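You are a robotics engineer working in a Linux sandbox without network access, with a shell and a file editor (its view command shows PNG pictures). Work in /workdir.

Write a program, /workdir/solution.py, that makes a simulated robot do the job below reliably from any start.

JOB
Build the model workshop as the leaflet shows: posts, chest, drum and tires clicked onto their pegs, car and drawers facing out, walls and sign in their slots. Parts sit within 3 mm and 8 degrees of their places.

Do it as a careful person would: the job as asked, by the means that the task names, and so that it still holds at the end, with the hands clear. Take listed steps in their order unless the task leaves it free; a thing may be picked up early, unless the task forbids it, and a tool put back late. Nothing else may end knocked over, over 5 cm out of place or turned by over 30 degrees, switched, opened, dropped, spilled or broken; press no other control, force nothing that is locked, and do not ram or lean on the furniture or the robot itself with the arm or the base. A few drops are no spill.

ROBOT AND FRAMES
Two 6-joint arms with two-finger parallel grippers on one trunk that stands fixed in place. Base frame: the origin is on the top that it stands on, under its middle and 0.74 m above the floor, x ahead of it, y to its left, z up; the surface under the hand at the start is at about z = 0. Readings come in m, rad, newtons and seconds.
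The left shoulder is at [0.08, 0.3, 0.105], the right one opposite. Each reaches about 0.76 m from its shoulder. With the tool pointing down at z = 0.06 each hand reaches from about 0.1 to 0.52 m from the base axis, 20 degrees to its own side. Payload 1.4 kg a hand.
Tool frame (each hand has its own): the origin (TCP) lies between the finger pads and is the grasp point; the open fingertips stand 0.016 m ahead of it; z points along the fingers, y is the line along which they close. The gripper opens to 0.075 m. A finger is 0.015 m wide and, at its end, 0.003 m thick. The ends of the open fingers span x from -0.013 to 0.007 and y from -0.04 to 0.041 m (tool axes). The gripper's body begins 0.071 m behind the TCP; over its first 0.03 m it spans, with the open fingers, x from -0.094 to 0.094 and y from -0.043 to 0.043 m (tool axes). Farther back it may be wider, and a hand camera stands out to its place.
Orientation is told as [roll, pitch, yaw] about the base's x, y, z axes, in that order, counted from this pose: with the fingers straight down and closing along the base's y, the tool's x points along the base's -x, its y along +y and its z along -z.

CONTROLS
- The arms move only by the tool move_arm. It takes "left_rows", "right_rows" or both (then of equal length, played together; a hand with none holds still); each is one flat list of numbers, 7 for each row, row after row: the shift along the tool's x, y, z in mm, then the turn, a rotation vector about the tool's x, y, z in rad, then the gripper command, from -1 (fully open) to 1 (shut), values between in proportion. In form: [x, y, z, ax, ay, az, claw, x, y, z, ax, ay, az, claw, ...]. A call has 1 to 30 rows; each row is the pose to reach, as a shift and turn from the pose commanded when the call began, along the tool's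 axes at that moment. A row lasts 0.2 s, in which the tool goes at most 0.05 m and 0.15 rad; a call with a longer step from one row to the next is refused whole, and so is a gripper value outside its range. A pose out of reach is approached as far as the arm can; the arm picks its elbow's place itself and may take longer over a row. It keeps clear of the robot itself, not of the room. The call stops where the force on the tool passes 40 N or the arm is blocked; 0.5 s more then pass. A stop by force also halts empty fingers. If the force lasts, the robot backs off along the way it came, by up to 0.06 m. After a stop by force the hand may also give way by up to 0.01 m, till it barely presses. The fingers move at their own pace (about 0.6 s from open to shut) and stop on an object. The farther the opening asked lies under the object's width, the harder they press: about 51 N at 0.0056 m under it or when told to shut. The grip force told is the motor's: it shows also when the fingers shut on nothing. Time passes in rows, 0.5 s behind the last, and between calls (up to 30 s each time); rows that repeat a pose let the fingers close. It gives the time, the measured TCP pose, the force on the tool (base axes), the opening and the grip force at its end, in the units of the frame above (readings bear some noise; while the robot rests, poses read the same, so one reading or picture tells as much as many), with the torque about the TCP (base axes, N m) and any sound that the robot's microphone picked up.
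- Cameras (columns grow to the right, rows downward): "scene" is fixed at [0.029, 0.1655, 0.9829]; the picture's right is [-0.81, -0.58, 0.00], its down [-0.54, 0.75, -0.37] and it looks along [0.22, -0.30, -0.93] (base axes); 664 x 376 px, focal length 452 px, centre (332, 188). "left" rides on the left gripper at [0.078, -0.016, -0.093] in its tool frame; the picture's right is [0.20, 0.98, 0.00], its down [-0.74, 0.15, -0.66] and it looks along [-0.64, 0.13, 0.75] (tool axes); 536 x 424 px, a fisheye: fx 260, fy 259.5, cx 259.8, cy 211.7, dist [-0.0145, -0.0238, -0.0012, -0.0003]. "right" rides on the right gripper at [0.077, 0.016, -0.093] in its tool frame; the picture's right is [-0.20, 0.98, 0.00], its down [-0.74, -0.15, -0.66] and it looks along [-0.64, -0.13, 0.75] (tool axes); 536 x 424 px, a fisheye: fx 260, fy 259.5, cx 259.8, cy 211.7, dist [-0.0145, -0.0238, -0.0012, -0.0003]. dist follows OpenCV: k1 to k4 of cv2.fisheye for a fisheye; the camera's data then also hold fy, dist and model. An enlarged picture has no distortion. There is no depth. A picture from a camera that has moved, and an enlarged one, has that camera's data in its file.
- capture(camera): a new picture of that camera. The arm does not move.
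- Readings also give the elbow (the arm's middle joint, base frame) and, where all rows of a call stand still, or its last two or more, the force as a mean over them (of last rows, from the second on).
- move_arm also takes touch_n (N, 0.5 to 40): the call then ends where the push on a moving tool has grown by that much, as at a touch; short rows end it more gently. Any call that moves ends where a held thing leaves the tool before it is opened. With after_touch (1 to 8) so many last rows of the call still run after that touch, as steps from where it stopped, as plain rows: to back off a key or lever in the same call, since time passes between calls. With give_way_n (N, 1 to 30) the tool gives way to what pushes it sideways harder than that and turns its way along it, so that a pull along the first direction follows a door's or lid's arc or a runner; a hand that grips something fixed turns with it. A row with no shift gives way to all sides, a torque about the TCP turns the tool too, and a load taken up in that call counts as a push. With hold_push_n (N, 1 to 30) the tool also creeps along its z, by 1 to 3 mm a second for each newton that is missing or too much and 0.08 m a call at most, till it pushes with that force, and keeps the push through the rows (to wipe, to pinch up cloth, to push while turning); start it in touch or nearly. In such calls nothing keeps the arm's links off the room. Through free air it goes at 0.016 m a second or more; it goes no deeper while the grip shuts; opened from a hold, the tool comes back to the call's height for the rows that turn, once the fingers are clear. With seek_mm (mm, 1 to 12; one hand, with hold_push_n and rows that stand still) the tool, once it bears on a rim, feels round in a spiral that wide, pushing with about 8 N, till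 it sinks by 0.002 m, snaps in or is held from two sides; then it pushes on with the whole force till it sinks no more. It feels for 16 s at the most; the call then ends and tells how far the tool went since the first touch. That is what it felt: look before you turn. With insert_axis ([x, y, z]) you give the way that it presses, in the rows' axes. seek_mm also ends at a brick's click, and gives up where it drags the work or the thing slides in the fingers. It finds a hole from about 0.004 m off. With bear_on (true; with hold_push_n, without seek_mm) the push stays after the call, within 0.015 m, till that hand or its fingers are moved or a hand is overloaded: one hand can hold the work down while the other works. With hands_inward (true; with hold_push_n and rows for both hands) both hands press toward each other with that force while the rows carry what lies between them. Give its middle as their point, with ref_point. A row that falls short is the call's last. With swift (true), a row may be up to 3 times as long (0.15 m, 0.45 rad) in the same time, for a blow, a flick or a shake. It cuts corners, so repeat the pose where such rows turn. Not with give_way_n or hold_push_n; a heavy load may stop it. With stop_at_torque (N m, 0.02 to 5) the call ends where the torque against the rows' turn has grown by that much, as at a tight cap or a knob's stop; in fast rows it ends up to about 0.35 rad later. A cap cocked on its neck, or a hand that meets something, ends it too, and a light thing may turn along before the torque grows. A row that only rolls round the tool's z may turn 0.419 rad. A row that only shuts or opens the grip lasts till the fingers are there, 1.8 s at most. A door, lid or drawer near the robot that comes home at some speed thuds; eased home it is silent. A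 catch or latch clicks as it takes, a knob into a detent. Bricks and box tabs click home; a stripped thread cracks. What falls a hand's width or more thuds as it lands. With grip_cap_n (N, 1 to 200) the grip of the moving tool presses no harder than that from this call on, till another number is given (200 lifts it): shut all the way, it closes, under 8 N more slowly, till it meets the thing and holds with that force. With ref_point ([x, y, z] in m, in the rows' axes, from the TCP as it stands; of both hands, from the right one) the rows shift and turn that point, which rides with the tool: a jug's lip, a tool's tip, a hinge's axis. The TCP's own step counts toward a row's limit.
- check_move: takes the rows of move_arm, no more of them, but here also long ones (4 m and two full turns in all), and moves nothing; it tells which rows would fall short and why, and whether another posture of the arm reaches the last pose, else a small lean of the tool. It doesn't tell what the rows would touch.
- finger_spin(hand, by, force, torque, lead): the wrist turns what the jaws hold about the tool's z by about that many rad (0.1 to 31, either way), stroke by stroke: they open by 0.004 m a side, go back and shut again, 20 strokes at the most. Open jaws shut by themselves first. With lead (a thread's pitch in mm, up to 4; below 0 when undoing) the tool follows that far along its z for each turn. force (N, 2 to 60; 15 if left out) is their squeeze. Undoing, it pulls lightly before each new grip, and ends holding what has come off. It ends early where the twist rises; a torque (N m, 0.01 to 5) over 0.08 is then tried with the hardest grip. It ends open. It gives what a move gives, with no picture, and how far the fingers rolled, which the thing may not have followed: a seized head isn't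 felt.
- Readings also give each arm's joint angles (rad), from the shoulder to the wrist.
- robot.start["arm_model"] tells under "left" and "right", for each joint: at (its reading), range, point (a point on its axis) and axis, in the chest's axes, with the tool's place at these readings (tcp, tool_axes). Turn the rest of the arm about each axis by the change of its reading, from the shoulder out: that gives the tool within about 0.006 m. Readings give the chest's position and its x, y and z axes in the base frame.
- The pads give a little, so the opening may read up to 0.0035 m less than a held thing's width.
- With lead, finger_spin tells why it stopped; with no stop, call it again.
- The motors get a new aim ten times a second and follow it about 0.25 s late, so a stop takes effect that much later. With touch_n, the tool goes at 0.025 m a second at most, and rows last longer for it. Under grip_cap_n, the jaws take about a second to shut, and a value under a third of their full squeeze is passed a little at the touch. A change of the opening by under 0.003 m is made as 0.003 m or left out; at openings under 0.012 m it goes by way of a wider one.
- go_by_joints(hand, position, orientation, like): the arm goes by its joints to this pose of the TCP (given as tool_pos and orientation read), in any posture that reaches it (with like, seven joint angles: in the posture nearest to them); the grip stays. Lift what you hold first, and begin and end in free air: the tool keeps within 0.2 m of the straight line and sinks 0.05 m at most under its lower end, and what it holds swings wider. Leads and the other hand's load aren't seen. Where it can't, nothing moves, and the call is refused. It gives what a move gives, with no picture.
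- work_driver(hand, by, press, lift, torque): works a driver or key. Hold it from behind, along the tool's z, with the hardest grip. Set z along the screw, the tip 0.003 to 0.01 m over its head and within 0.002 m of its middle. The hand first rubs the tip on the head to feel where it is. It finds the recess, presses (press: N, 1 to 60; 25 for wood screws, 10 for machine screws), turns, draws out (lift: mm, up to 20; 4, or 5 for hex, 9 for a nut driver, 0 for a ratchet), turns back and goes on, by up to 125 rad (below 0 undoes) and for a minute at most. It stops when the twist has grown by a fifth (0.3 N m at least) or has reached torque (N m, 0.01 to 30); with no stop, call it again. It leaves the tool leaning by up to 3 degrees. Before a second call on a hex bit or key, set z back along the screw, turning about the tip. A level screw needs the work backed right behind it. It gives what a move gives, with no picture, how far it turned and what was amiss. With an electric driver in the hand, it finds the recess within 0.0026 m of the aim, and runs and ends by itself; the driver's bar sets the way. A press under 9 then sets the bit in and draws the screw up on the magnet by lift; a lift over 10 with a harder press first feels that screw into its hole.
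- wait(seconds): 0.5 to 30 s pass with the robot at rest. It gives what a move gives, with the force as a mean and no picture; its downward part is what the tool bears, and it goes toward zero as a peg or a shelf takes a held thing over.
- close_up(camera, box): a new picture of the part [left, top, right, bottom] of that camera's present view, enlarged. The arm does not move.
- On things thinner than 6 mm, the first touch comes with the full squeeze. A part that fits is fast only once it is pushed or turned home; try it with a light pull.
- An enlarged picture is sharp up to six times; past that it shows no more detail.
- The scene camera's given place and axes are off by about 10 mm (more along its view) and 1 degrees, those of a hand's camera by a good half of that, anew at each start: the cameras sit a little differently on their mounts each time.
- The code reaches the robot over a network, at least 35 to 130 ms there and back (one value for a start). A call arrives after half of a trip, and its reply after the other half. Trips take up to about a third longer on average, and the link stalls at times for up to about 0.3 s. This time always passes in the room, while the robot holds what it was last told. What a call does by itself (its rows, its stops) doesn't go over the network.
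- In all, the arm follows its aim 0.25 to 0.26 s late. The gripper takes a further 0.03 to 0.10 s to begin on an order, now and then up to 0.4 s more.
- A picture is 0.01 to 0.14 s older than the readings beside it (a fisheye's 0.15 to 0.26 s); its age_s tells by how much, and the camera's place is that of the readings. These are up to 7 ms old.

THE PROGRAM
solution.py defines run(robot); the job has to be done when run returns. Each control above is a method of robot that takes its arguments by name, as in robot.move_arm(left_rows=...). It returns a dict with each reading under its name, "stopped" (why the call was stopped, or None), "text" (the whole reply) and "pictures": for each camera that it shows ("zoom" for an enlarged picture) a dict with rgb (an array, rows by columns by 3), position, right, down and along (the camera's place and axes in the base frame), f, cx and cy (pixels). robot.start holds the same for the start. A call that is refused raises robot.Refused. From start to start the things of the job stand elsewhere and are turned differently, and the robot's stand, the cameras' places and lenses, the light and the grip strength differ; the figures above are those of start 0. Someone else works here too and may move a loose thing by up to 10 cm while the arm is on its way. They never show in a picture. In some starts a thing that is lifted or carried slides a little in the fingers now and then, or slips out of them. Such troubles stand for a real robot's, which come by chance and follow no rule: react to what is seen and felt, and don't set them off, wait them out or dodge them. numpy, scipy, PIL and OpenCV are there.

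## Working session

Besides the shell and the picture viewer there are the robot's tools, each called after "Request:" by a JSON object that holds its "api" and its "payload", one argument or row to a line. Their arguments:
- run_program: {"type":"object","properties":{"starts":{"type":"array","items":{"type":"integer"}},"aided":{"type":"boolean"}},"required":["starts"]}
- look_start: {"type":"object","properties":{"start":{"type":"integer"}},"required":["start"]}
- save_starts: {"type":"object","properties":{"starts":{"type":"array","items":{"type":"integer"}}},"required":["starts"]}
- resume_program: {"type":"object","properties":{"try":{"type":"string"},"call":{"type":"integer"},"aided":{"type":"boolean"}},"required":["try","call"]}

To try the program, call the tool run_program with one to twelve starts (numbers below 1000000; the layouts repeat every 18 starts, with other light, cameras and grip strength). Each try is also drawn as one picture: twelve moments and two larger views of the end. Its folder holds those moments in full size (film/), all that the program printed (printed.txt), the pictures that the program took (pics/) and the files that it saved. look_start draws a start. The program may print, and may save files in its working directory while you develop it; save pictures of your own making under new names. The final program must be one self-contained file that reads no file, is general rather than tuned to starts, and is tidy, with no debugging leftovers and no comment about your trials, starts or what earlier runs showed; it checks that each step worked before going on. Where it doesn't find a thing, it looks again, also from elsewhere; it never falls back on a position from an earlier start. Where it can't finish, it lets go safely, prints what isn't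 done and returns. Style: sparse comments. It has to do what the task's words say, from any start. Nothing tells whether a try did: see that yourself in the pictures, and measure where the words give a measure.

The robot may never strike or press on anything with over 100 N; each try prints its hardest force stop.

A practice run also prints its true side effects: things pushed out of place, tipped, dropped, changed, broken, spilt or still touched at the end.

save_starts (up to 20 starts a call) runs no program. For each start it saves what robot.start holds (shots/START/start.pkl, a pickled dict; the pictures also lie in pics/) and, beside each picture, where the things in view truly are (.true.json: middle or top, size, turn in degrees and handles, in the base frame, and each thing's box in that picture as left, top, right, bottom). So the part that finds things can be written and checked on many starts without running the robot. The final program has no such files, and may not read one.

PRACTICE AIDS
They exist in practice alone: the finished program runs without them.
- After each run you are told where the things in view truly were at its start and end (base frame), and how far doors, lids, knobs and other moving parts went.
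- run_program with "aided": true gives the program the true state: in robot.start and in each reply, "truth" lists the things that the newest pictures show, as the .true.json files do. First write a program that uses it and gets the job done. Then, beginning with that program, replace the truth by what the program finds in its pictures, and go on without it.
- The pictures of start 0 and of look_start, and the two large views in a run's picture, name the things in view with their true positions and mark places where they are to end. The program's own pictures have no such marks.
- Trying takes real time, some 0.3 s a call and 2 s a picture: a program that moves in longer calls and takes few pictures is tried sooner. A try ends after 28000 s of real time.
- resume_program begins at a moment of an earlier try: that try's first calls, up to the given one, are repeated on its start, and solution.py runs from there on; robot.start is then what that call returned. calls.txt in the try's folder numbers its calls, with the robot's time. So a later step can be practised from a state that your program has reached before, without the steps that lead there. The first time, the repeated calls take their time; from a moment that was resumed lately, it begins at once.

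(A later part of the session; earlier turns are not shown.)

```bash
cd /workdir && cat src/c_vision.py
```

```text
# ---------------------------------------------------------------- pictures

# Middle hue and half width (degrees), the saturations between which the colour sets in, and their slope away from wood.
HUES = {"yellow": (47, 13, 0.47, 0.62, 0.017), "orange": (21, 10, 0.45, 0.65, -0.02), "red": (357, 14, 0.15, 0.5, 0),
        "blue": (220, 22, 0.15, 0.45, 0), "green": (128, 35, 0.15, 0.45, 0), "brick": (8, 12, 0.2, 0.38, 0)}


def disc(size):
    return cv2.getStructuringElement(cv2.MORPH_ELLIPSE, (size, size))


class View:
    """A picture with its lens and the pose of its camera."""

    def __init__(self, picture, T):
        self.rgb = picture["rgb"].astype(np.float32) / 255
        self.f = np.array([picture["f"], picture.get("fy", picture["f"])])
        self.c = np.array([picture["cx"], picture["cy"]])
        self.dist = picture["dist"] if picture.get("model") == "fisheye" else None
        self.size = np.array(self.rgb.shape[1::-1])
        self.T = T
        self.cues = {}

    @property
    def eye(self):
        return self.T[:3, 3]

    def shrunk(self, by):
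        small = copy.copy(self)
        small.size = np.int32(self.size / by)
        small.rgb, small.cues = cv2.resize(self.rgb, small.size, interpolation=cv2.INTER_AREA), {}
        small.f, small.c = np.array([self.f, self.c]) * small.size / self.size
        return small

    def bend(self, a):
        k, b = self.dist, a * a
        return a * (1 + b * (k[0] + b * (k[1] + b * (k[2] + b * k[3]))))

    def project(self, P):
        d = (np.asarray(P) - self.eye) @ self.T[:3, :3]
        if self.dist is None:
            return self.c + self.f * d[..., :2] / np.maximum(d[..., 2:], 1e-4)
        r = np.maximum(norm(d[..., :2]), 1e-9)
        a = np.minimum(np.arctan2(r, d[..., 2]), 1.5)
        return self.c + self.f * d[..., :2] * (self.bend(a) / r)[..., None]

    def rays(self, uv):
        m = (np.asarray(uv, float) - self.c) / self.f
        if self.dist is not None:
            r, grid = np.maximum(norm(m), 1e-9), np.linspace(0, 1.5, 400)
            m = m * (np.tan(np.interp(r, self.bend(grid), grid)) / r)[..., None]
        return unit(np.concatenate([m, np.ones_like(m[..., :1])], -1)) @ self.T[:3, :3].T

    def scale(self, shape, T):
        """Pixels to the metre at the near side of a shape."""
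        eye = apply(inv(T), self.eye)
        return self.f[0] / max(norm(eye - np.clip(eye, shape.lo, shape.hi)), 0.08)

    def on_level(self, uv, z):
        D = self.rays(uv)
        return self.eye + D * ((z - self.eye[2]) / np.minimum(D[..., 2], -1e-3))[..., None]

    def shows(self, uv, margin=3):
        ok = ((uv > margin) & (uv < self.size - margin)).all(-1)
        return ok if self.dist is None else ok & (norm(uv - self.c) < 0.97 * self.f[0] - margin)

    def cue(self, name):
        if name not in self.cues:
            self.cues[name] = self.make_cue(name)
        return self.cues[name]

    def make_cue(self, name):
        if name == "smooth":
            return cv2.GaussianBlur(self.rgb, (0, 0), 0.7)
        if name == "hsv":
            return cv2.cvtColor(self.cue("smooth"), cv2.COLOR_RGB2HSV)
        if name == "any":
            return np.sqrt(self.cue("smooth") + 0.02)
        r, g, b = cv2.split(self.cue("smooth"))
        if name in ("light", "dark"):
            light = np.sqrt((r + g + b) / 3 + 0.02)
            return 2 * light if name == "light" else -2 * light
        if name == "sooty":
            return cv2.morphologyEx(self.cue("dark"), cv2.MORPH_CLOSE, disc(int(self.f[0] / 200) * 2 + 3))
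        if name == "paint":
            return 2 * (np.minimum(r, g) - b) / (np.maximum(r, g) + 0.1)
        hue, sat, val = cv2.split(self.cue("hsv"))
        if name == "navy":
            blueness = (b - np.maximum(r, g)) / (b + 0.1)
            mat = np.percentile(np.r_[0, blueness[(np.abs(val - 0.25) < 0.17) & (sat < 0.4)]], 82)
            return np.float32(ramp(blueness - mat, 0.03, 0.12) * ramp(val, 0.05, 0.1))
        if name == "rubber":
            small = cv2.resize(val, np.int32(self.size * 180 / self.f), interpolation=cv2.INTER_AREA)
            core = cv2.morphologyEx(cv2.medianBlur(small, 3), cv2.MORPH_OPEN, disc(7))
            around = cv2.morphologyEx(core, cv2.MORPH_CLOSE, disc(25))
            core = cv2.morphologyEx(core, cv2.MORPH_CLOSE, disc(7))
            return cv2.resize(np.float32(ramp(core / (around + 0.01), 0.93, 0.7)), self.size)
        middle, half, lo, hi, slope = HUES[name]
        off = wrap(hue - middle, 360)
        rich = ramp(sat + slope * off, lo, hi) * ramp(val, 0.06, 0.14)
        return np.float32(ramp(np.abs(off), half + 5, half - 2) * rich)

    def read(self, name, uv):
        uv = np.asarray(uv, np.float32) - 0.5
        if uv.ndim == 2:
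            return self.read(name, uv[:, None] + 0.5)[:, 0]
        return cv2.remap(self.cue(name), uv, None, cv2.INTER_LINEAR, borderMode=cv2.BORDER_REPLICATE)


class Shape:
    """Convex pieces and flat marks."""

    def __init__(self, solids, marks=(), creases=0.3):
        self.solids, self.marks, self.creases = list(solids), list(marks), creases
        self.points = np.vstack([s.points for s in self.solids])
        self.lo, self.hi = self.points.min(0), self.points.max(0)
        self.centre = (self.lo + self.hi) / 2
        self.radius = norm(self.points - self.centre).max()

    def entry(self, T, eye, D, grow=0.0, colour=None):
        eye, D = apply(inv(T), eye), D @ T[:3, :3]
        t = np.full(len(D), np.inf)
        for s in self.solids:
            if colour is None or s.colour == colour:
                to = s.centre - eye
                near = np.flatnonzero(norm(np.cross(D, to)) < (s.radius + 2 * abs(grow)) * norm(D))
                if len(near):
                    t[near] = np.minimum(t[near], s.entry(eye, D[near], grow))
        return t

    def edges(self, eye):
        """The edges that face the eye, as ends, outward ways, cues, weights and whether they are rims."""
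        A, B, O, cue, weight, rim = [], [], [], [], [], []
        for s in self.solids:
            if s.colour is None:
                continue
            front = (s.n @ eye + s.d > 0)[s.sides]
            outline = front[:, 0] != front[:, 1]
            keep = outline | (front[:, 0] & s.sharp & (self.creases > 0))
            A += list(s.ends[keep, 0])
            B += list(s.ends[keep, 1])
            O += list(s.n[s.sides[keep]].sum(1))
            cue += [s.colour if o else "any" for o in outline[keep]]
            weight += [1.0 if o else self.creases for o in outline[keep]]
            rim += list(outline[keep])
        for a, b, away, facing, name, w in self.marks:
            if facing @ unit(eye - a) > 0.08:
                for store, value in zip((A, B, O, cue, weight, rim), (a, b, away, name, w, False)):
                    store.append(value)
        return [np.array(v) for v in (A, B, O, cue, weight, rim)]


class Contour:
    """Points on the visible edges of a shape in one view."""

    def __init__(self, shape, T, view, blockers=(), spacing=5.0):
        self.view, self.uv = view, ()
        A, B, O, cue, weight, rim = shape.edges(apply(inv(T), view.eye))
        if not len(A):
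            return
        length = norm(B - A)
        ends = np.cumsum(length)
        step = max(0.5 * spacing / view.scale(shape, T), ends[-1] / 6000)
        at = np.arange(step / 2, ends[-1], step)
        e = np.searchsorted(ends, at)
        P = apply(T, B[e] + (A[e] - B[e]) * ((ends[e] - at) / length[e])[:, None])
        uv = view.project(P)
        along = view.project(P + unit(B - A)[e] @ T[:3, :3].T * step) - uv
        shown = view.shows(uv) & ((P - view.eye) @ view.T[:3, 2] > 0.01)
        keep = np.diff(np.cumsum(norm(along) * shown) // spacing, prepend=0) > 0
        keep[keep] = shape.entry(T, view.eye, P[keep] - view.eye, -0.1 * MM) > 0.999
        for other, at_pose, grow in blockers:
            keep[keep] = other.entry(at_pose, view.eye, P[keep] - view.eye, grow) > 1
        P, uv, e, n = P[keep], uv[keep], e[keep], unit(along[keep, ::-1] * [1, -1])
        n *= np.where(((view.project(P + O[e] @ T[:3, :3].T * 1e-4) - uv) * n).sum(1) < 0, -1, 1)[:, None]
        self.cue, self.weight = cue[e].astype("U8"), weight[e]
        beside = view.rays(uv + 2 * n)
        for colour in set(self.cue[rim[e]]):
            inner = np.flatnonzero(rim[e] & (self.cue == colour))
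            inner = inner[np.isfinite(shape.entry(T, view.eye, beside[inner], colour=colour))]
            self.cue[inner] = "any"
            self.weight[inner] *= shape.creases
        keep = self.weight > 0.05
        self.cue, self.weight, self.edge = self.cue[keep], self.weight[keep], e[keep]
        self.local, self.uv, self.n = apply(inv(T), P[keep]), uv[keep], n[keep]

    def contrast(self, shifts, gap=1.0):
        """How edge-like the picture is at each point, for each of its shifts."""
        out, at = np.zeros(shifts.shape[:2], np.float32), self.uv[:, None] + shifts
        n, side = self.n[:, None], self.n[:, None, ::-1] * [1, -1]

        def fall(name, i, by):
            return sum(self.view.read(name, at[i] + k * side[i] - by * n[i])
                       - self.view.read(name, at[i] + k * side[i] + by * n[i]) for k in (-1, 1)) / 2

        for name in set(self.cue):
            i = np.flatnonzero(self.cue == name)
            if name == "any":
                out[i] = 1.2 * norm(fall("any", i, gap))
            elif name in HUES:
                out[i] = 3 * norm(fall("any", i, gap)) * (0.08 + np.clip(1.5 * fall(name, i, gap + 1), 0, 1))
            else:
                out[i] = np.maximum(fall(name, i, gap), 0)
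        return out

    def scan(self, reach):
        self.step = max(0.5, reach / 24)
        self.s = np.arange(-int(reach / self.step) - 1, int(reach / self.step) + 2) * self.step
        self.strength = self.contrast(self.s[:, None] * self.n[:, None], max(1.0, self.step))

    def offsets(self, T):
        return ((self.view.project(apply(T, self.local)) - self.uv) * self.n).sum(1)

    def slopes(self, T):
        P = apply(T, self.local)
        uv = self.view.project(P)
        G = np.stack([((self.view.project(P + 1e-5 * e) - uv) * self.n).sum(1) for e in np.eye(3)], 1) / 1e-5
        return np.c_[G, np.cross(P - T[:3, 3], G)]

    def peaks(self, offsets, width):
        """The edge that each point most likely belongs to, and how sure that is."""
        S = self.strength
        top = (S[:, 1:-1] >= S[:, :-2]) & (S[:, 1:-1] > S[:, 2:])
        merit = top * np.sqrt(S[:, 1:-1]) * np.exp(-0.5 * ((self.s[1:-1] - offsets[:, None]) / width) ** 2)
        i, k = np.arange(len(S)), merit.argmax(1) + 1
        a, b, c = S[i, k - 1], S[i, k], S[i, k + 1]
        fine = np.clip(0.5 * (c - a) / np.maximum(2 * b - a - c, 1e-6), -0.5, 0.5)
        return self.s[k] + fine * self.step, ramp(b, 0.03, 0.15) * (merit.max(1) > 0)


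class Fit:
    """A pose with the share of edges that back it, their number, their lead over the rest, and its covariance."""

    def __init__(self, T, share=0.0, count=0.0, cov=None, contours=()):
        self.T, self.share, self.count, self.cov, self.contours = T, share, count, cov, contours
        self.evidence = count * (1 - 0.4 / share) if share > 0 else -50.0


def spread(mm, deg):
    return np.diag(np.r_[np.broadcast_to(mm, 3) * MM, np.broadcast_to(deg, 3) * DEG] ** 2)


def about_point(cov, T, point, axes=np.eye(3)):
    """The covariance of the pose T, from one that holds for turns about a point, along the given axes."""
    A = np.kron(np.eye(2), axes)
    A[:3, 3:] = np.cross(np.eye(3), T[:3, 3] - point).T @ axes
    return A @ cov @ A.T


def sweep(shape, T, cov, view, blockers, reach, count=3):
    """The shifts of the pose, by up to `reach` pixels, at which its edges meet the picture's best."""
    small = view.shrunk(max(reach / 20, 1))
    contour = Contour(shape, T, small, blockers, max(3.0, small.size[0] / 50))
    if len(contour.uv) < 8:
        return []
    grid = np.stack(np.meshgrid(*[np.linspace(-1, 1, 31)] * 2), -1) * min(reach, 20)
    S = contour.contrast(np.broadcast_to(grid.reshape(-1, 2), (len(contour.uv), 31 * 31, 2)), 1.5)
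    merit = cv2.GaussianBlur((contour.weight @ (S / (S + 0.2))).reshape(31, 31), (0, 0), 0.7)
    tops = merit == cv2.dilate(merit, np.ones((5, 5), np.uint8))
    middle = apply(T, contour.local.mean(0))
    J = (small.project(middle + 1e-5 * np.eye(3)) - small.project(middle)).T / 1e-5
    move = cov[:3, :3] @ J.T @ inv(J @ cov[:3, :3] @ J.T)
    return [shift(*(move @ d)) @ T for d in grid[tops][np.argsort(-merit[tops])[:count]]]


def search(contours, T, mean, cov, count):
    """The best few poses within the scanned reach, by mean shift from many starts."""
    J, S = np.vstack([c.slopes(T) for c in contours]), np.vstack([c.strength for c in contours])
    w, s, step = np.concatenate([c.weight for c in contours]), contours[0].s, contours[0].step
    peaks = (S == cv2.dilate(S, np.ones((1, 3), np.uint8))) * S ** 2 / (S ** 2 + 0.02)
    info, off, rows = inv(cov), delta(mean, T), np.arange(len(J))
    JJ = (J[:, :, None] * J[:, None]).reshape(-1, 36)
    C = inv(info + (w @ JJ).reshape(6, 6) / w.sum() / (0.4 * s[-1]) ** 2)
    D = np.random.default_rng(0).normal(size=(80, 6)) @ np.linalg.cholesky(C).T
    D[0] = 0
    for width in np.geomspace(s[-1] / 4, max(s[-1] / 14, 1.2), 4):
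        K = np.exp(-0.5 * ((s[:, None] - s) / width) ** 2)
        mass = peaks @ K + 1e-9
        goal = (peaks * s) @ K / mass
        for _ in range(4):
            k = np.clip(np.rint((D @ J.T - s[0]) / step).astype(int), 0, len(s) - 1)
            pull = w * ramp(mass[rows, k], 0.02, 0.8)
            H, g = (pull @ JJ).reshape(-1, 6, 6), (pull * goal[rows, k]) @ J
            D = np.linalg.solve(H + 8 * width ** 2 * info, (g - 8 * width ** 2 * info @ off)[..., None])[..., 0]
    merit, kept = pull.sum(1) - ((D + off) @ info * (D + off)).sum(1), []
    for d in D[np.argsort(-merit)]:
        if len(kept) < count and all(norm(J @ (d - other)) > 1.5 * width * len(J) ** 0.5 for other in kept):
            kept.append(d)
    return [nudge(T, d) for d in kept]


def likeliest(fits, mean, cov):
    return max(fits, key=lambda f: f.evidence - delta(mean, f.T) @ inv(cov) @ delta(mean, f.T))


def fit(shape, T, cov, views, blockers=(), reach=(12, 5), mean=None, branches=2):
    """Fits the shape's edges to the views, from T, which is known to within cov."""
    mean, info, r = T if mean is None else mean, inv(cov), reach[0]
    contours = [Contour(shape, T, v, blockers, 7.0 if r > 6 else 4.0) for v in views]
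    contours = [c for c in contours if len(c.uv)]
    if sum(len(c.uv) for c in contours) < 8:
        return Fit(T, cov=cov)
    for c in contours:
        c.scan(r)
    if r > 6:
        return likeliest([fit(shape, start, cov, views, blockers, reach[1:], mean, 1)
                          for start in search(contours, T, mean, cov, branches)], mean, cov)
    for width in (r, r / 2, r / 3, r / 4, 1.0):
        H, g = info.copy(), -info @ delta(mean, T)
        for c in contours:
            now = c.offsets(T)
            goal, sure = c.peaks(now, max(width, 1.5))
            c.miss = goal - now
            c.backed = sure * ramp(np.abs(c.miss), 2.2, 1.2)
            w = 0.5 * c.weight * sure / (1 + (c.miss / max(width, 1.0)) ** 2) ** 2
            J = c.slopes(T)
            H += J.T @ (J * w[:, None])
            g += J.T @ (w * c.miss)
        T = nudge(T, np.linalg.solve(H, g))
    if len(reach) > 1:
        return fit(shape, T, cov, views, blockers, reach[1:], mean)
    count = sum(c.weight @ c.backed for c in contours)
    return Fit(T, count / sum(c.weight.sum() for c in contours), count, inv(H), contours)
```

```bash
cd /workdir && cat t99.py; echo ------; cat t100.py; echo -----; cat t101.py; echo ----; cat t102.py; echo; cat snap.py
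```

```text
from snap import *
out={'drum':[],'tires':[]};NM={'drum':'oil drum','tires':'tire stack'}
for d in sorted(glob.glob('runs/02[78]_start*')):
    r=str(int(d[5:8]))+'_'+d.split('start')[1];C=pickle.load(open(d+'/cases.pkl','rb'));first=True
    for l in open(d+'/log.txt'):
        if '====' in l: first=True
        for name in out:
            g='gauge '+name in l
            if (g and first) or 'look '+name in l:
                if g: first=False
                n=int(l[1:].split()[0]);t=truth(r,n,NM[name])
                if not t or t[0]['tilt']>g: continue
                job,v=at(r,n);th=[x for x in job.things if x.kind.name==name][0]
                c=[c for c in C if c['n']==n][0]
                v.rgb=np.uint8(v.rgb*255+.5);sc=hand_screens(v);Ta=v.arm.T;v.arm=None
                out[name].append(dict(r=r,n=n,g=g,v=v.__dict__,T=c['found'],prior=c['T'],Ta=Ta,sc=[(T,gr) for _,T,gr in sc],t=t[0]))
    recs.cache_clear();snaps.cache_clear()
pickle.dump(out,open('round.pkl','wb'))
for k,v in out.items(): print(k,len(v),sum(x['g'] for x in v),v[0]['t'])
------
from dev import *
name=sys.argv[1];D=pickle.load(open('round.pkl','rb'))[name]
D=[d for d in D if d['g']]+[d for d in D if not d['g']][::3]
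for d in D:
    v=View.__new__(View);v.__dict__.update(d['v']);v.rgb=v.rgb.astype(np.float32)/255;v.cues={};d['v']=v
    d['sc']=[(s,T,g) for s,(T,g) in zip((FINGER_SHAPE,FINGER_SHAPE,BODY_SHAPE),d['sc'])]
    c=apply(d['T'],EZ*0.011);d['U']=pose(np.eye(3),c-EZ*0.011)
def drum(r,rb,z1,z2,z3,h,r1,r2):
    solids=[lathe([(r,0),(r,z3)],"orange"),lathe([(rb-.4,z3-.5),(rb,z3),(rb-.4,h)],"orange")]
    marks=hole(3.05,0,-EZ)+hole(r2,h,EZ)+patch(ring(r1,h,n=24),EZ,"light")
    for z in (z1,z2):
        marks+=[(a,b,-EZ,out,"dark",0.7) for a,b,out,*_ in patch(ring(r+.1,z,n=24),EZ,"")]
    return Shape(solids,marks,0)
def tires(r,rc,c,h,r1,z1,r2,z2):
    return Shape([lathe([(r-rc,0),(r,c),(r,h-c),(r-rc,h)],"sooty")],hole(r1,max(z1,h),EZ)+patch(ring(r2,max(z2,h),n=16),EZ,"light"))
def score(shape):
    s=0
    for d in D:
        f=fit(shape,d['U'],about_point(spread(1.5,0.15),d['U'],apply(d['U'],EZ*0.011)),[d['v']],d['sc'],(9,4));d['F']=f
        if not f.contours: continue
        c=f.contours[0];s+=(c.weight@(c.backed*np.exp(-c.miss**2/2)))/c.weight.sum()
    return s/len(D)
def bias(shape):
    B=[]
    for d in D:
        if d['g']:
            T=d['U'];cov=about_point(spread((2,.5,2),(1,4,1)),T,d['Ta'][:3,3],d['Ta'][:3,:3]);f=fit(shape,T,cov,[d['v']],d['sc'],(8,4))
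            for _ in range(2): f=fit(shape,f.T,cov,[d['v']],d['sc'],(8,4))
            B.append([f.share,rotvec(f.T)@d['Ta'][:3,1]/DEG,*((apply(f.T,EZ*.011)-apply(d['prior'],EZ*.011))@d['Ta'][:3,:3]/MM),(apply(f.T,EZ*.011)[2]-d['t']['centre'][2])/MM])
    B=np.array(B);print('share,pitch,dxyz,z-true',np.median(B,0).round(2),B.std(0).round(2),np.sort(B[:,1]).round(1))
if __name__=='__main__':
    make,p,fixed={'drum':(drum,np.array([7.6,8.2,8.5,15.3,22.4,22.9,6.7,7.2]),0),'tires':(tires,np.array([9.55,.95,.95,22.2,5,22.2,4.1,22.2]),0)}[name]
    bias({'drum':DRUM,'tires':TIRES}[name].shape)
    best=score(make(*p))
    for step in (0.3,0.3,0.2,0.2,0.15,0.1,0.1):
        for i in range(len(p)):
            for s in (1,-1) if i!=fixed else ():
                q=p.copy();q[i]+=s*step;x=score(make(*q))
                if x>best: best,p=x,q;break
        score(make(*p))
        pass
        best=score(make(*p));print(p.round(2),round(best,3),flush=True)
    bias(make(*p))
    from snap import grid
    grid([overlay(d['v'],d['F']) for d in D[:4]+D[-4:]],4,0.9,f'v/{name}.png')
-----
from snap import *
for r in ('28_72','28_73','28_77','28_80'):
    R=recs(r);n=next(n for n,(nm,k,x) in enumerate(R) if k and k.get('grip_cap_n')==25);h='left' if 'left_rows' in R[n][1] else 'right'
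    print(r,n,[(round(x['clock']-R[n][2]['clock']),round(x[h+'_width']*1000,1),round(x[h+'_gripper_force'])) for nm,k,x in R[n:n+16] if nm=='move_arm'])
    print([l.split('share')[1][:60] for l in open(rdir(r)+'/log.txt') if 'gauge tires' in l][:5])
----
import sys;sys.argv=['','drum']
from t100 import *
# profile of edge strength along the apex line, in mm of z for front arcs at r=7.8, with the bottom silhouette as zero
import cv2
ims=[]
for d in D[:4]+D[-1:]+[x for x in D if not x['g'] and abs(unit(x['v'].eye-x['U'][:3,3])[2])<0.7][:3]:
    v=d['v'];sh=Shape([lathe([(7.8,0),(7.8,22)],"orange"),lathe([(7.7,21.4),(8.2,22),(7.7,22.6)],"orange")],[],0)
    f=fit(sh,d['U'],about_point(spread(2,0.15),d['U'],apply(d['U'],EZ*0.011)),[v],d['sc'],(8,4))
    print(d['r'],d['g'],round(f.share,2),(apply(f.T,EZ*.0115)-d['t']['centre'])/MM,(f.T[:3,3]-d['prior'][:3,3])/MM)
    u=v.project(apply(f.T,EZ*.011));s=v.f[0]/norm(f.T[:3,3]-v.eye)*0.017;k=480/s/2*1.0
    M=np.array([[k,0,240-u[0]*k],[0,k,240-u[1]*k]]);im=cv2.warpAffine(np.uint8(v.rgb[...,::-1]*255),M,(480,480),flags=cv2.INTER_CUBIC)
    e=unit((v.eye-f.T[:3,3])*[1,1,0])
    for z in range(0,24):
        p=(v.project(f.T[:3,3]+e*0.0082+z*MM*EZ)-0.5)*k+M[:,2];cv2.line(im,(int(p[0])-(8 if z%5==0 else 3),int(round(p[1]))),(int(p[0]),int(round(p[1]))),(255,255,255),1)
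    for p in (v.project(apply(f.T,f.contours[0].local))-0.5)*k+M[:,2]: im[int(round(p[1]))%480,int(round(p[0]))%480]=(0,255,0)
    ims.append(im)
from snap import grid
grid(ims,4)

from rep import *
import dev
dev.LOG=dev.SHOW=lambda *a:None
KINDS={k.name:k for k in (SLAB,POST,DRUM,TIRES,CHEST,DECK,CAR,LONG_WALL,SIDE_WALL,SIGN)}
def rdir(r): return f'/workdir/runs/{int(r.split("_")[0]):03d}_start{r.split("_")[1]}'
@functools.cache
def snaps(r): return pickle.load(open(rdir(r)+'/snaps.pkl','rb'))
@functools.cache
def recs(r): return records(rdir(r))
def at(r,n):
    "job and view at picture n"
    d=rdir(r);s=snaps(r)[n]
    job=Job(type('R',(),dict(start=withpics(d,0,recs(r)[0][2]),Refused=ZeroDivisionError)))
    for a,x in zip(job.arms,s['arms']): a.__dict__.update(x)
    job.rack=s['rack']
    if job.rack is not None: job.fixed=furniture(job.rack)
    if s['slab'] is not None: job.slab=Thing(SLAB,s['slab'],False)
    for name,local,parent,astray,seat in s['things']:
        t=job.slab if name=='slab' else Thing(KINDS[name],local,astray);t.seat=None if seat is None else next(x for k,x in STEPS if np.allclose(x,seat,atol=2e-3))
        if parent: t.parent=job.slab if parent=='slab' else job.arms[HANDS.index(parent)]
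        if parent in HANDS: t.parent.held=t
        job.things.append(t)
    p=list(withpics(d,n,recs(r)[n][2])['pictures'].values())[0];v=View(p,s['T']);v.arm=job.arms[HANDS.index(s['hand'])];v.q=s['q'];v.width=v.arm.width
    return job,v
def truth(r,n,name): return [t for t in recs(r)[n][2].get('truth',[]) if name in t['name']]
def grid(ims,cols,sc=1,out='v/a.png'):
    ims=[cv2.resize(i,None,fx=sc,fy=sc,interpolation=cv2.INTER_AREA) for i in ims];h=max(i.shape[0] for i in ims);w=max(i.shape[1] for i in ims)
    G=np.zeros((h*-(-len(ims)//cols),w*cols,3),np.uint8)
    for k,i in enumerate(ims): G[k//cols*h:k//cols*h+i.shape[0],k%cols*w:k%cols*w+i.shape[1]]=i if i.ndim==3 else i[...,None]
    cv2.imwrite(out,G)
```

```bash
cd /workdir && sed -n 1,300p src/i_find.py
```

```text
# ---------------------------------------------------------------- finding the parts

SURVEY = np.array([(0.36, 0.26), (0.32, 0.38), (0.22, 0.15), (0.22, -0.06), (0.42, -0.04), (0.42, -0.3), (0.24, -0.3)])
RACK_SHAPE = Shape([box(70, (-157, 22), (0, 15.5))])
# All that a wall may hide as it leans in its slot.
SWAYS = {kind: Shape([Solid(np.vstack(kind.shape.points @ about(0, [-5 * DEG, 5 * DEG])) / MM)]) for kind in WALLS}


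def apart(kind, A, B):
    """The distance and the angle between two poses of a part, given its symmetry."""
    traces = ((A @ kind.turns)[:, :3, :3] * B[:3, :3]).sum((1, 2))
    angle = np.arccos(np.clip((traces.max() - 1) / 2 if kind.order else A[:3, 2] @ B[:3, 2], -1, 1))
    return norm(apply(A, kind.shape.centre) - apply(B, kind.shape.centre)), angle


def differ(kind, A, B, mm, deg):
    return np.greater(apart(kind, A, B), (mm * MM, deg * DEG)).any()


def guesses(kind, view, spot, level, count=10):
    """Distinct resting poses near the spot whose outline covers the most of the part's colour."""
    cover = cv2.resize(view.cue(kind.colour) - 0.3, None, fx=0.25, fy=0.25, interpolation=cv2.INTER_AREA)
    reach = int((0.01 + 0.25 * kind.shape.radius) * view.f[0] / norm(spot - view.eye) / 4) + 1
    padded, rated = np.pad(cover, reach), []
    painted = [s for s in kind.shape.solids if s.colour == kind.colour] or kind.shape.solids
    for rest in kind.rests:
        for yaw in np.arange(0, 360, 10 if kind.order or abs(rest[2, 2]) < 0.9 else 360) * DEG:
            T, outline = kind.resting(about(2, yaw) @ rest, spot, level), np.zeros_like(cover)
            for s in painted:
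                corners = np.int32(view.project(apply(T, s.points)) * 4 - 8)
                cv2.fillConvexPoly(outline, cv2.convexHull(corners), 1, shift=4)
            _, merit, _, at = cv2.minMaxLoc(cv2.matchTemplate(padded, outline, cv2.TM_CCORR))
            middle = apply(T, kind.shape.centre)
            moved = view.on_level(view.project(middle) + 4 * (np.array(at) - reach), middle[2])
            rated.append((merit, shift(*(moved - middle)) @ T))
    kept = []
    for _, T in sorted(rated, key=lambda r: -r[0]):
        if len(kept) < count and all(apart(kind, T, other)[1] > 40 * DEG for other in kept):
            kept.append(T)
    return kept


def flips(kind, T):
    """The other ways in which the part could lie with much the same outline."""
    centre, steady = shift(*kind.shape.centre), kind.levelled(T)[2] @ T[2, :3]
    turned = [T @ centre @ turn(axis * np.pi) @ inv(centre) for axis in np.eye(3)]
    return [F for F in turned if apart(kind, T, F)[1] > 1 and kind.levelled(F)[2] @ F[2, :3] > steady - 0.1]


def in_sight(view, P, screens):
    unhidden = [s.entry(T, view.eye, P - view.eye, grow) > 1 for s, T, grow in screens]
    return np.all([view.shows(view.project(P))] + unhidden, 0)


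def colour_share(kind, T, view, screens):
    """How much of what would be seen of the part has its colour."""
    P = apply(T, np.random.default_rng(0).uniform(kind.shape.lo, kind.shape.hi, (400, 3)))
    seen = in_sight(view, P, screens) & np.isfinite(kind.shape.entry(T, view.eye, P - view.eye))
    return view.read(kind.colour, view.project(P))[seen].sum() / (seen.sum() + 5)


def face_points(view, T, x, z, depth):
    """A grid (mm) on the broad face that is turned to the camera, and how squarely that is seen."""
    eye = apply(inv(T), view.eye)
    x, z = np.meshgrid(x, z)
    return apply(T, np.stack([x, 0 * x - depth, z], -1) * np.sign([-eye[1], -eye[1], 1]) * MM), abs(unit(eye)[1])


def lettering(view, T):
    """Evidence for or against the sign's lettering at this pose."""
    P, square = face_points(view, T, np.arange(-93.25, 91, 0.5), np.arange(27.25, 1.5, -0.5), 2.3)
    face = view.read("any", view.project(P))[..., 0]
    model = cv2.GaussianBlur(cv2.resize(LETTERING, None, fx=3, fy=4, interpolation=cv2.INTER_NEAREST), (0, 0), 1.2)
    thirds = [cv2.matchTemplate(face[:, k:k + 139], model[:, k:k + 115], cv2.TM_CCOEFF_NORMED).max()
              for k in (0, 115, 230)]
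    return 300 * (np.median(thirds) - 0.42) * (square > 0.25)


def drawers(view, T, screens):
    """Evidence against the chest's drawers being on the side where this pose has them."""
    P, square = face_points(view, T, np.arange(-11, 12), np.arange(8.4, 24.4, 0.2), 8)
    clear = in_sight(view, P.reshape(-1, 3), screens).reshape(P.shape[:2]).all(0)
    if square < 0.25 or clear.sum() < 6:
        return 0
    profile = np.median(view.read("any", view.project(P))[:, clear, 1], 1)
    stripes = np.percentile(np.abs(profile - gaussian_filter1d(profile, 5, mode="nearest")), 60)
    return -90 * (ramp(stripes, 0.012, 0.035) if apply(inv(T), view.eye)[1] > 0 else ramp(stripes, 0.008, 0.004))


def end_face(kind, view, T, screens):
    """Evidence against a round part lying this way round: its underside has a hole, and the tires' top a pale hub."""
    eye = apply(inv(T), view.eye)
    z = kind.shape.hi[2] * (eye[2] > 0)
    rings = [apply(T, np.vstack([ring(r * MM, z, n=16) for r in radii])) for radii in ((0.8, 1.6), (5.8, 6.8))]
    if abs(unit(eye - z * EZ)[2]) < 0.5 or not in_sight(view, np.vstack(rings), screens).all():
        return 0
    inner, outer = (np.log(np.median(view.read("hsv", view.project(P))[:, 2]) + 0.03) for P in rings)
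    holed = ramp(inner - outer, *((0.6, 0.2) if kind is TIRES else (-0.05, -0.3)))
    return -60 * max(2 * holed - 1 if z else 1 - 2 * holed, 0)


def bareness(view, T, screens):
    """Evidence against tires at this pose, if the mat's lines run on through their outline."""
    P = apply(T, np.random.default_rng(0).uniform((-5, -5, 3), (5, 5, 19), (1500, 3)) * MM)
    uv = view.project(P)
    lines = (view.read("sooty", uv) - view.read("dark", uv))[in_sight(view, P, screens)]
    return -60 * ramp(np.mean(lines > 0.04), 0.04, 0.1) if len(lines) else 0


def tire_marks(view, uv, pixel):
    """How much each cell of a level grid looks like an evenly dark ring, with a pale hub or without."""
    light = cv2.GaussianBlur(np.log(view.read("hsv", uv)[..., 2] + 0.03), (0, 0), 0.8)

    def around(r):
        return np.sort([np.roll(light, np.int32(np.rint(p[:2])), (0, 1)) for p in ring(r / pixel, 0, n=8)], 0)
    rubber = around(7 * MM)[5:].mean(0)
    dark = ramp(around(0.017)[2:5].mean(0) - rubber, -0.3, 0.25)
    grey = view.read("hsv", uv)[..., 1] < 0.55
    return cv2.dilate(np.float32(dark * (0.25 * dark ** 2 + ramp(light - rubber, 0.05, 0.3)) * grey), disc(9))


def patches(kind, views, screens, blocks):
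    """The places in reach where the views show the part's colour, the most striking first."""
    pixel, size = 1.5 * MM, min(0.55 * kind.shape.radius, 0.025)
    total = count = 0
    if not views:
        return []
    for view in views:
        P, uv, shown = flatten(view, (0.3, -0.06), 0.46, 0.023 if kind is TIRES else 0.014, pixel)
        shown &= (unit(view.eye - P)[..., 2] > 0.5) & (np.abs(P[..., 0] - 0.33) < 0.28)
        cue = (tire_marks(view, uv, pixel) if kind is TIRES else view.read(kind.colour, uv)) * shown
        at = np.nonzero(cue > 0.1)
        D = P[at] - view.eye
        only = {DECK.shape: kind.colour}  # a part may lie on the deck
        free = np.all([s.entry(T, view.eye, D, 4 * grow, only.get(s)) > 1.06 for s, T, grow in screens(view)], 0)
        line = view.eye + D[:, None] * np.linspace(0.56, 1.06, 6)[:, None]
        free &= least_gap(line, np.zeros(6), blocks, -1) > 4 * MM if len(D) else True
        cue[at] *= free
        cue *= cue > 0.1
        shown[at] &= free
        total, count = total + cue, count + shown
    cue = np.float32(total / (count + 0.5))
    merit = cv2.GaussianBlur(cue, (0, 0), 0.5 * size / pixel) - cv2.GaussianBlur(cue, (0, 0), 1.5 * size / pixel)
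    tops = np.nonzero((merit == cv2.dilate(merit, np.ones((21, 21), np.uint8))) & (merit > 0.02))
    spots = []
    for p in P[tops][np.argsort(-merit[tops])][:6]:
        for _ in range(3):
            weight = cue ** 2 * (norm(P - p) < kind.shape.radius)
            p = np.tensordot(weight, P, 2) / weight.sum()
        if all(norm(p - other) > 0.02 for other in spots):
            spots.append(p)
    return spots


def sign_guesses(views):
    """Places and headings of the sign, from pairs of pale end caps with a navy line between them; the best first."""
    pixel, found = 1.5 * MM, []
    for view in views:
        P, uv, shown = flatten(view, view.eye, 0.3, 0.03, pixel)
        pale = np.sqrt(view.read("smooth", uv).min(-1))
        spots = cv2.GaussianBlur(cv2.morphologyEx(pale, cv2.MORPH_TOPHAT, disc(11)), (0, 0), 1.3)
        spots *= cv2.erode(np.uint8(shown), disc(11))
        tops = (spots == cv2.dilate(spots, disc(9))) & (spots > 0.06)
        caps, strength = P[tops], ramp(spots[tops], 0, 0.15)
        for i, j in np.argwhere(np.triu(np.abs(cdist(caps, caps) - 0.238) < 7 * MM)):
            line, across = np.linspace(caps[i], caps[j], 50)[3:-3], unit(np.cross(caps[j] - caps[i], EZ))
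            lines = line + np.array([-20, -2.5, 0, 2.5, 20])[:, None, None] * MM * across
            rgb = view.read("smooth", view.project(lines))
            navy = (rgb[..., 2] - rgb[..., 0]) / (rgb[..., 2] + rgb[..., 0] + 0.1)
            on, beside = navy[1:4].max(0), navy[::4].max(0)
            merit = (ramp(on - beside, 0, 0.08) * ramp(on, -0.1, 0)).mean() * min(strength[i], strength[j])
            found.append((merit, pose(about(2, heading(caps[j] - caps[i])), line.mean(0))))
    kept = []
    for merit, T in sorted(found, key=lambda f: -f[0]):
        if merit > 0.3 and all(norm(T[:3, 3] - other[:3, 3]) > 0.015 for other in kept):
            kept.append(T)
    return kept[:2]


def plate_guesses(kind, views, screens, level, last, reach):
    """Poses of a wall or the sign, upright, leaning or flat, that cover the most of its paint around the last place."""
    rng, centre, n = np.random.default_rng(0), shift(*kind.shape.centre), 30000
    (cue, paint, rim), covers, rays = PAINT[kind], [], []
    for view in views:
        grid = np.stack(np.meshgrid(*[np.arange(1, size, 2) for size in view.size]), -1)
        uv = grid.reshape(-1, 2)
        ground = view.on_level(uv, 0.03)
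        free = in_sight(view, view.eye + view.rays(uv), screens(view))
        seen = view.read(cue, grid).ravel() * free
        covers.append(np.pad(cv2.GaussianBlur((seen - 0.3 * free).reshape(grid.shape[:2]), (0, 0), 1.1), 1))
        weight = seen ** 2 * np.exp(-(norm(ground - last) / reach) ** 2) + 1e-9
        rays.append(np.c_[weight, np.tile(view.eye, (len(uv), 1)), ground])

    def merit(T, stride=1):
        P, total = apply_all(T, paint[::stride]), np.zeros(len(T))
        for view, cover in zip(views, covers):
            u, v = np.clip(np.int32(view.project(P) / 2 + 1), 0, np.array(cover.shape[::-1]) - 1).T
            sight = ((view.eye - P.mean(1))[:, None] @ T[:, :3, :3])[:, 0]
            total += cover[v, u].mean(0) * (np.abs(unit(sight)) @ [0, 1, rim]) / np.maximum(4 * norm(sight), 1) ** 2
        return total

    rays = np.vstack(rays)
    eye, ground = np.split(rng.choice(rays[:, 1:], n, p=rays[:, 0] / rays[:, 0].sum()), 2, 1)
    propped = ramp(rng.random(n), 0.6, 1)
    R = about(2, rng.uniform(0, 6.3, n)) @ about(1, rng.normal(0, 0.4 * propped)) @ about(0, rng.uniform(-1.7, 1.7, n))
    T = kind.resting(R, ground, level(ground) + rng.uniform(-0.01, 0.1 * propped))
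    mark = apply_all(T, paint)[np.arange(n), rng.integers(len(paint), size=n)]
    T = pose(p=eye + (ground - eye) * ((mark - eye) / (ground - eye + 1e-9))[:, 2:] - mark) @ T
    T = T[np.argsort(-merit(T, 2))[:60]]
    for step in np.geomspace(0.8, 0.1, 16):
        d = rng.normal(size=(6, len(T), 24)) * step * (np.arange(24) > 0)
        R = about(0, 0.3 * d[0]) @ about(1, 0.05 * d[1]) @ about(2, 0.08 * d[2])
        tried = T[:, None] @ centre @ pose(R, np.moveaxis(d[3:], 0, -1) * [0.02, 0.01, 0.01]) @ inv(centre)
        T = tried[np.arange(len(T)), merit(tried.reshape(-1, 4, 4)).reshape(len(T), -1).argmax(1)]
    merits, kept = merit(T), []
    LOG("paint", np.sort(merits)[::-10])
    for k in np.argsort(-merits):
        distinct = all(apart(kind, T[k], other)[0] > 8 * MM for other in kept)
        if distinct and merits[k] > max(0.7 * merits.max(), 0.03):
            kept.append(T[k])
    return kept[:4]


def rack_guess(view):
    """The place of the long wall, from the pale tops of the two side walls beside it."""
    pixel = 1.5 * MM
    P, uv, shown = flatten(view, view.on_level(view.c - [0, 70], WALL_TOP), 0.22, WALL_TOP, pixel)
    pale = np.sqrt(view.read("smooth", uv).min(-1))
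    ridge = np.clip(pale - np.maximum(np.roll(pale, 4, 0), np.roll(pale, -4, 0)), -0.05, 0.12) * shown
    x, y = np.meshgrid(*[np.arange(-52, 53) * pixel] * 2)
    found = []
    for yaw in np.arange(-30, 31, 1.5) * DEG:
        along, across = x * np.cos(yaw) + y * np.sin(yaw), y * np.cos(yaw) - x * np.sin(yaw)
        lines = (np.abs(along) < 0.068) * ramp(np.abs(np.abs(across) - 0.0225), 4 * MM, MM)
        merit = cv2.filter2D(np.float32(ridge), -1, np.float32(lines))
        at = np.unravel_index(merit.argmax(), merit.shape)
        found.append((merit[at], pose(about(2, yaw), P[at] * [1, 1, 0]) @ shift(0, 0.0675, 0)))
    return max(found, key=lambda f: f[0])[1]


def finger_marks(opening):
    line = np.array([(6.5, 23, -48), (6.5, 14.4, -28), (6.5, 6.7, -8), (6.3, 2.9, 16), (6.3, 0.1, 16), (-5.1, 0.1, 16),
                     (-27.8, 0.1, -13)]) * MM + [0, opening / 2, 0]
    marks = []
    for s in BOTH:
        P = line * [1, s, 1]
        marks += [(a, b, away, unit(0.6 * EX - EZ), "dark", 1.0)
                  for a, b, away in zip(P, P[1:], [s * EY] * 3 + [EZ, EZ, unit(EZ - EX)])]
    return Shape([box(1, 1, (-300, -299))], marks)


class Finder(Cell):
    def known(self, thing=None):
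        others = [t for t in self.things if t not in (thing, self.slab) and not t.astray]
        swaying = [t for t in others if t.kind in WALLS and t.parent is thing is self.slab]
        shapes = [(SWAYS[t.kind] if t in swaying else t.kind.shape, t.T, MM) for t in others]
        return shapes + ([] if self.rack is None else [(RACK_SHAPE, self.rack, 0)])

    def screens(self, view, thing):
        other = self.other(view.arm)
        return hand_screens(view) + hand_shapes(other.T, other.width, 3 * MM) + self.known(thing)

    def refit(self, kind, T, cov, view, thing=None, mm=4, mean=None, starts=()):
        """Fits a part that is about this many mm off in the picture."""
        mean, screens = T if mean is None else mean, self.screens(view, thing)
        pixels = MM * view.scale(kind.shape, T)
        reach = [r for r in (3 * pixels, 1.2 * pixels) if r > 9] + [8, 4]
        starts = [T, *starts] + sweep(kind.shape, T, cov, view, screens, 2.5 * mm * pixels)
        return likeliest([fit(kind.shape, start, cov, [view], screens, reach, mean) for start in starts], mean, cov)

    def fit_resting(self, kind, T, view, thing=None, mm=4):
        middle, mean = apply(T, kind.shape.centre), self.grounded(kind, T)
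        uneven = not self.even(middle, kind.shape.radius, kind)
        tilt = (3.5 if kind is POST and mean[2, 2] < 0.5 else 1.0) + uneven * 0.08 / kind.shape.radius
        cov = about_point(spread((mm, mm, 1.5 + uneven), (tilt, tilt, mm if kind in PLATES else 2 * mm)), mean, middle)
        return self.refit(kind, mean, cov, view, thing, mm)

    def fit_leaning(self, kind, T, view, thing=None, mm=4):
        cov = about_point(spread((2.5, 1.5, 2), (3, 1.5, 1)), T, T[:3, 3], T[:3, :3]) * (mm / 2) ** 2
        fits = [self.refit(kind, T @ turn(EX * lean * DEG), cov, view, thing, mm, T) for lean in (0, -5, 5)]
        return likeliest(fits, T, cov)

    def judge(self, kind, T, view):
        """Fits a resting or leaning part, and counts the look of its faces toward the evidence."""
        leaning = kind in WALLS or kind is SIGN and differ(kind, T, self.grounded(kind, T), 5, 4)
        found, screens = (self.fit_leaning if leaning else self.fit_resting)(kind, T, view), self.screens(view, None)
        if kind is SIGN:
            found.evidence = 0.15 * found.evidence + lettering(view, found.T)
        elif kind is CHEST:
            found.evidence += drawers(view, found.T, screens)
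        elif kind is TIRES:
            found.evidence += bareness(view, found.T, screens)
        if kind in (DRUM, TIRES):
            found.evidence += end_face(kind, view, found.T, screens)
        return found

    def zoom(self, arm, middle, size):
        return arm.view(middle + np.vstack([np.eye(3), -np.eye(3)]) * size)
```

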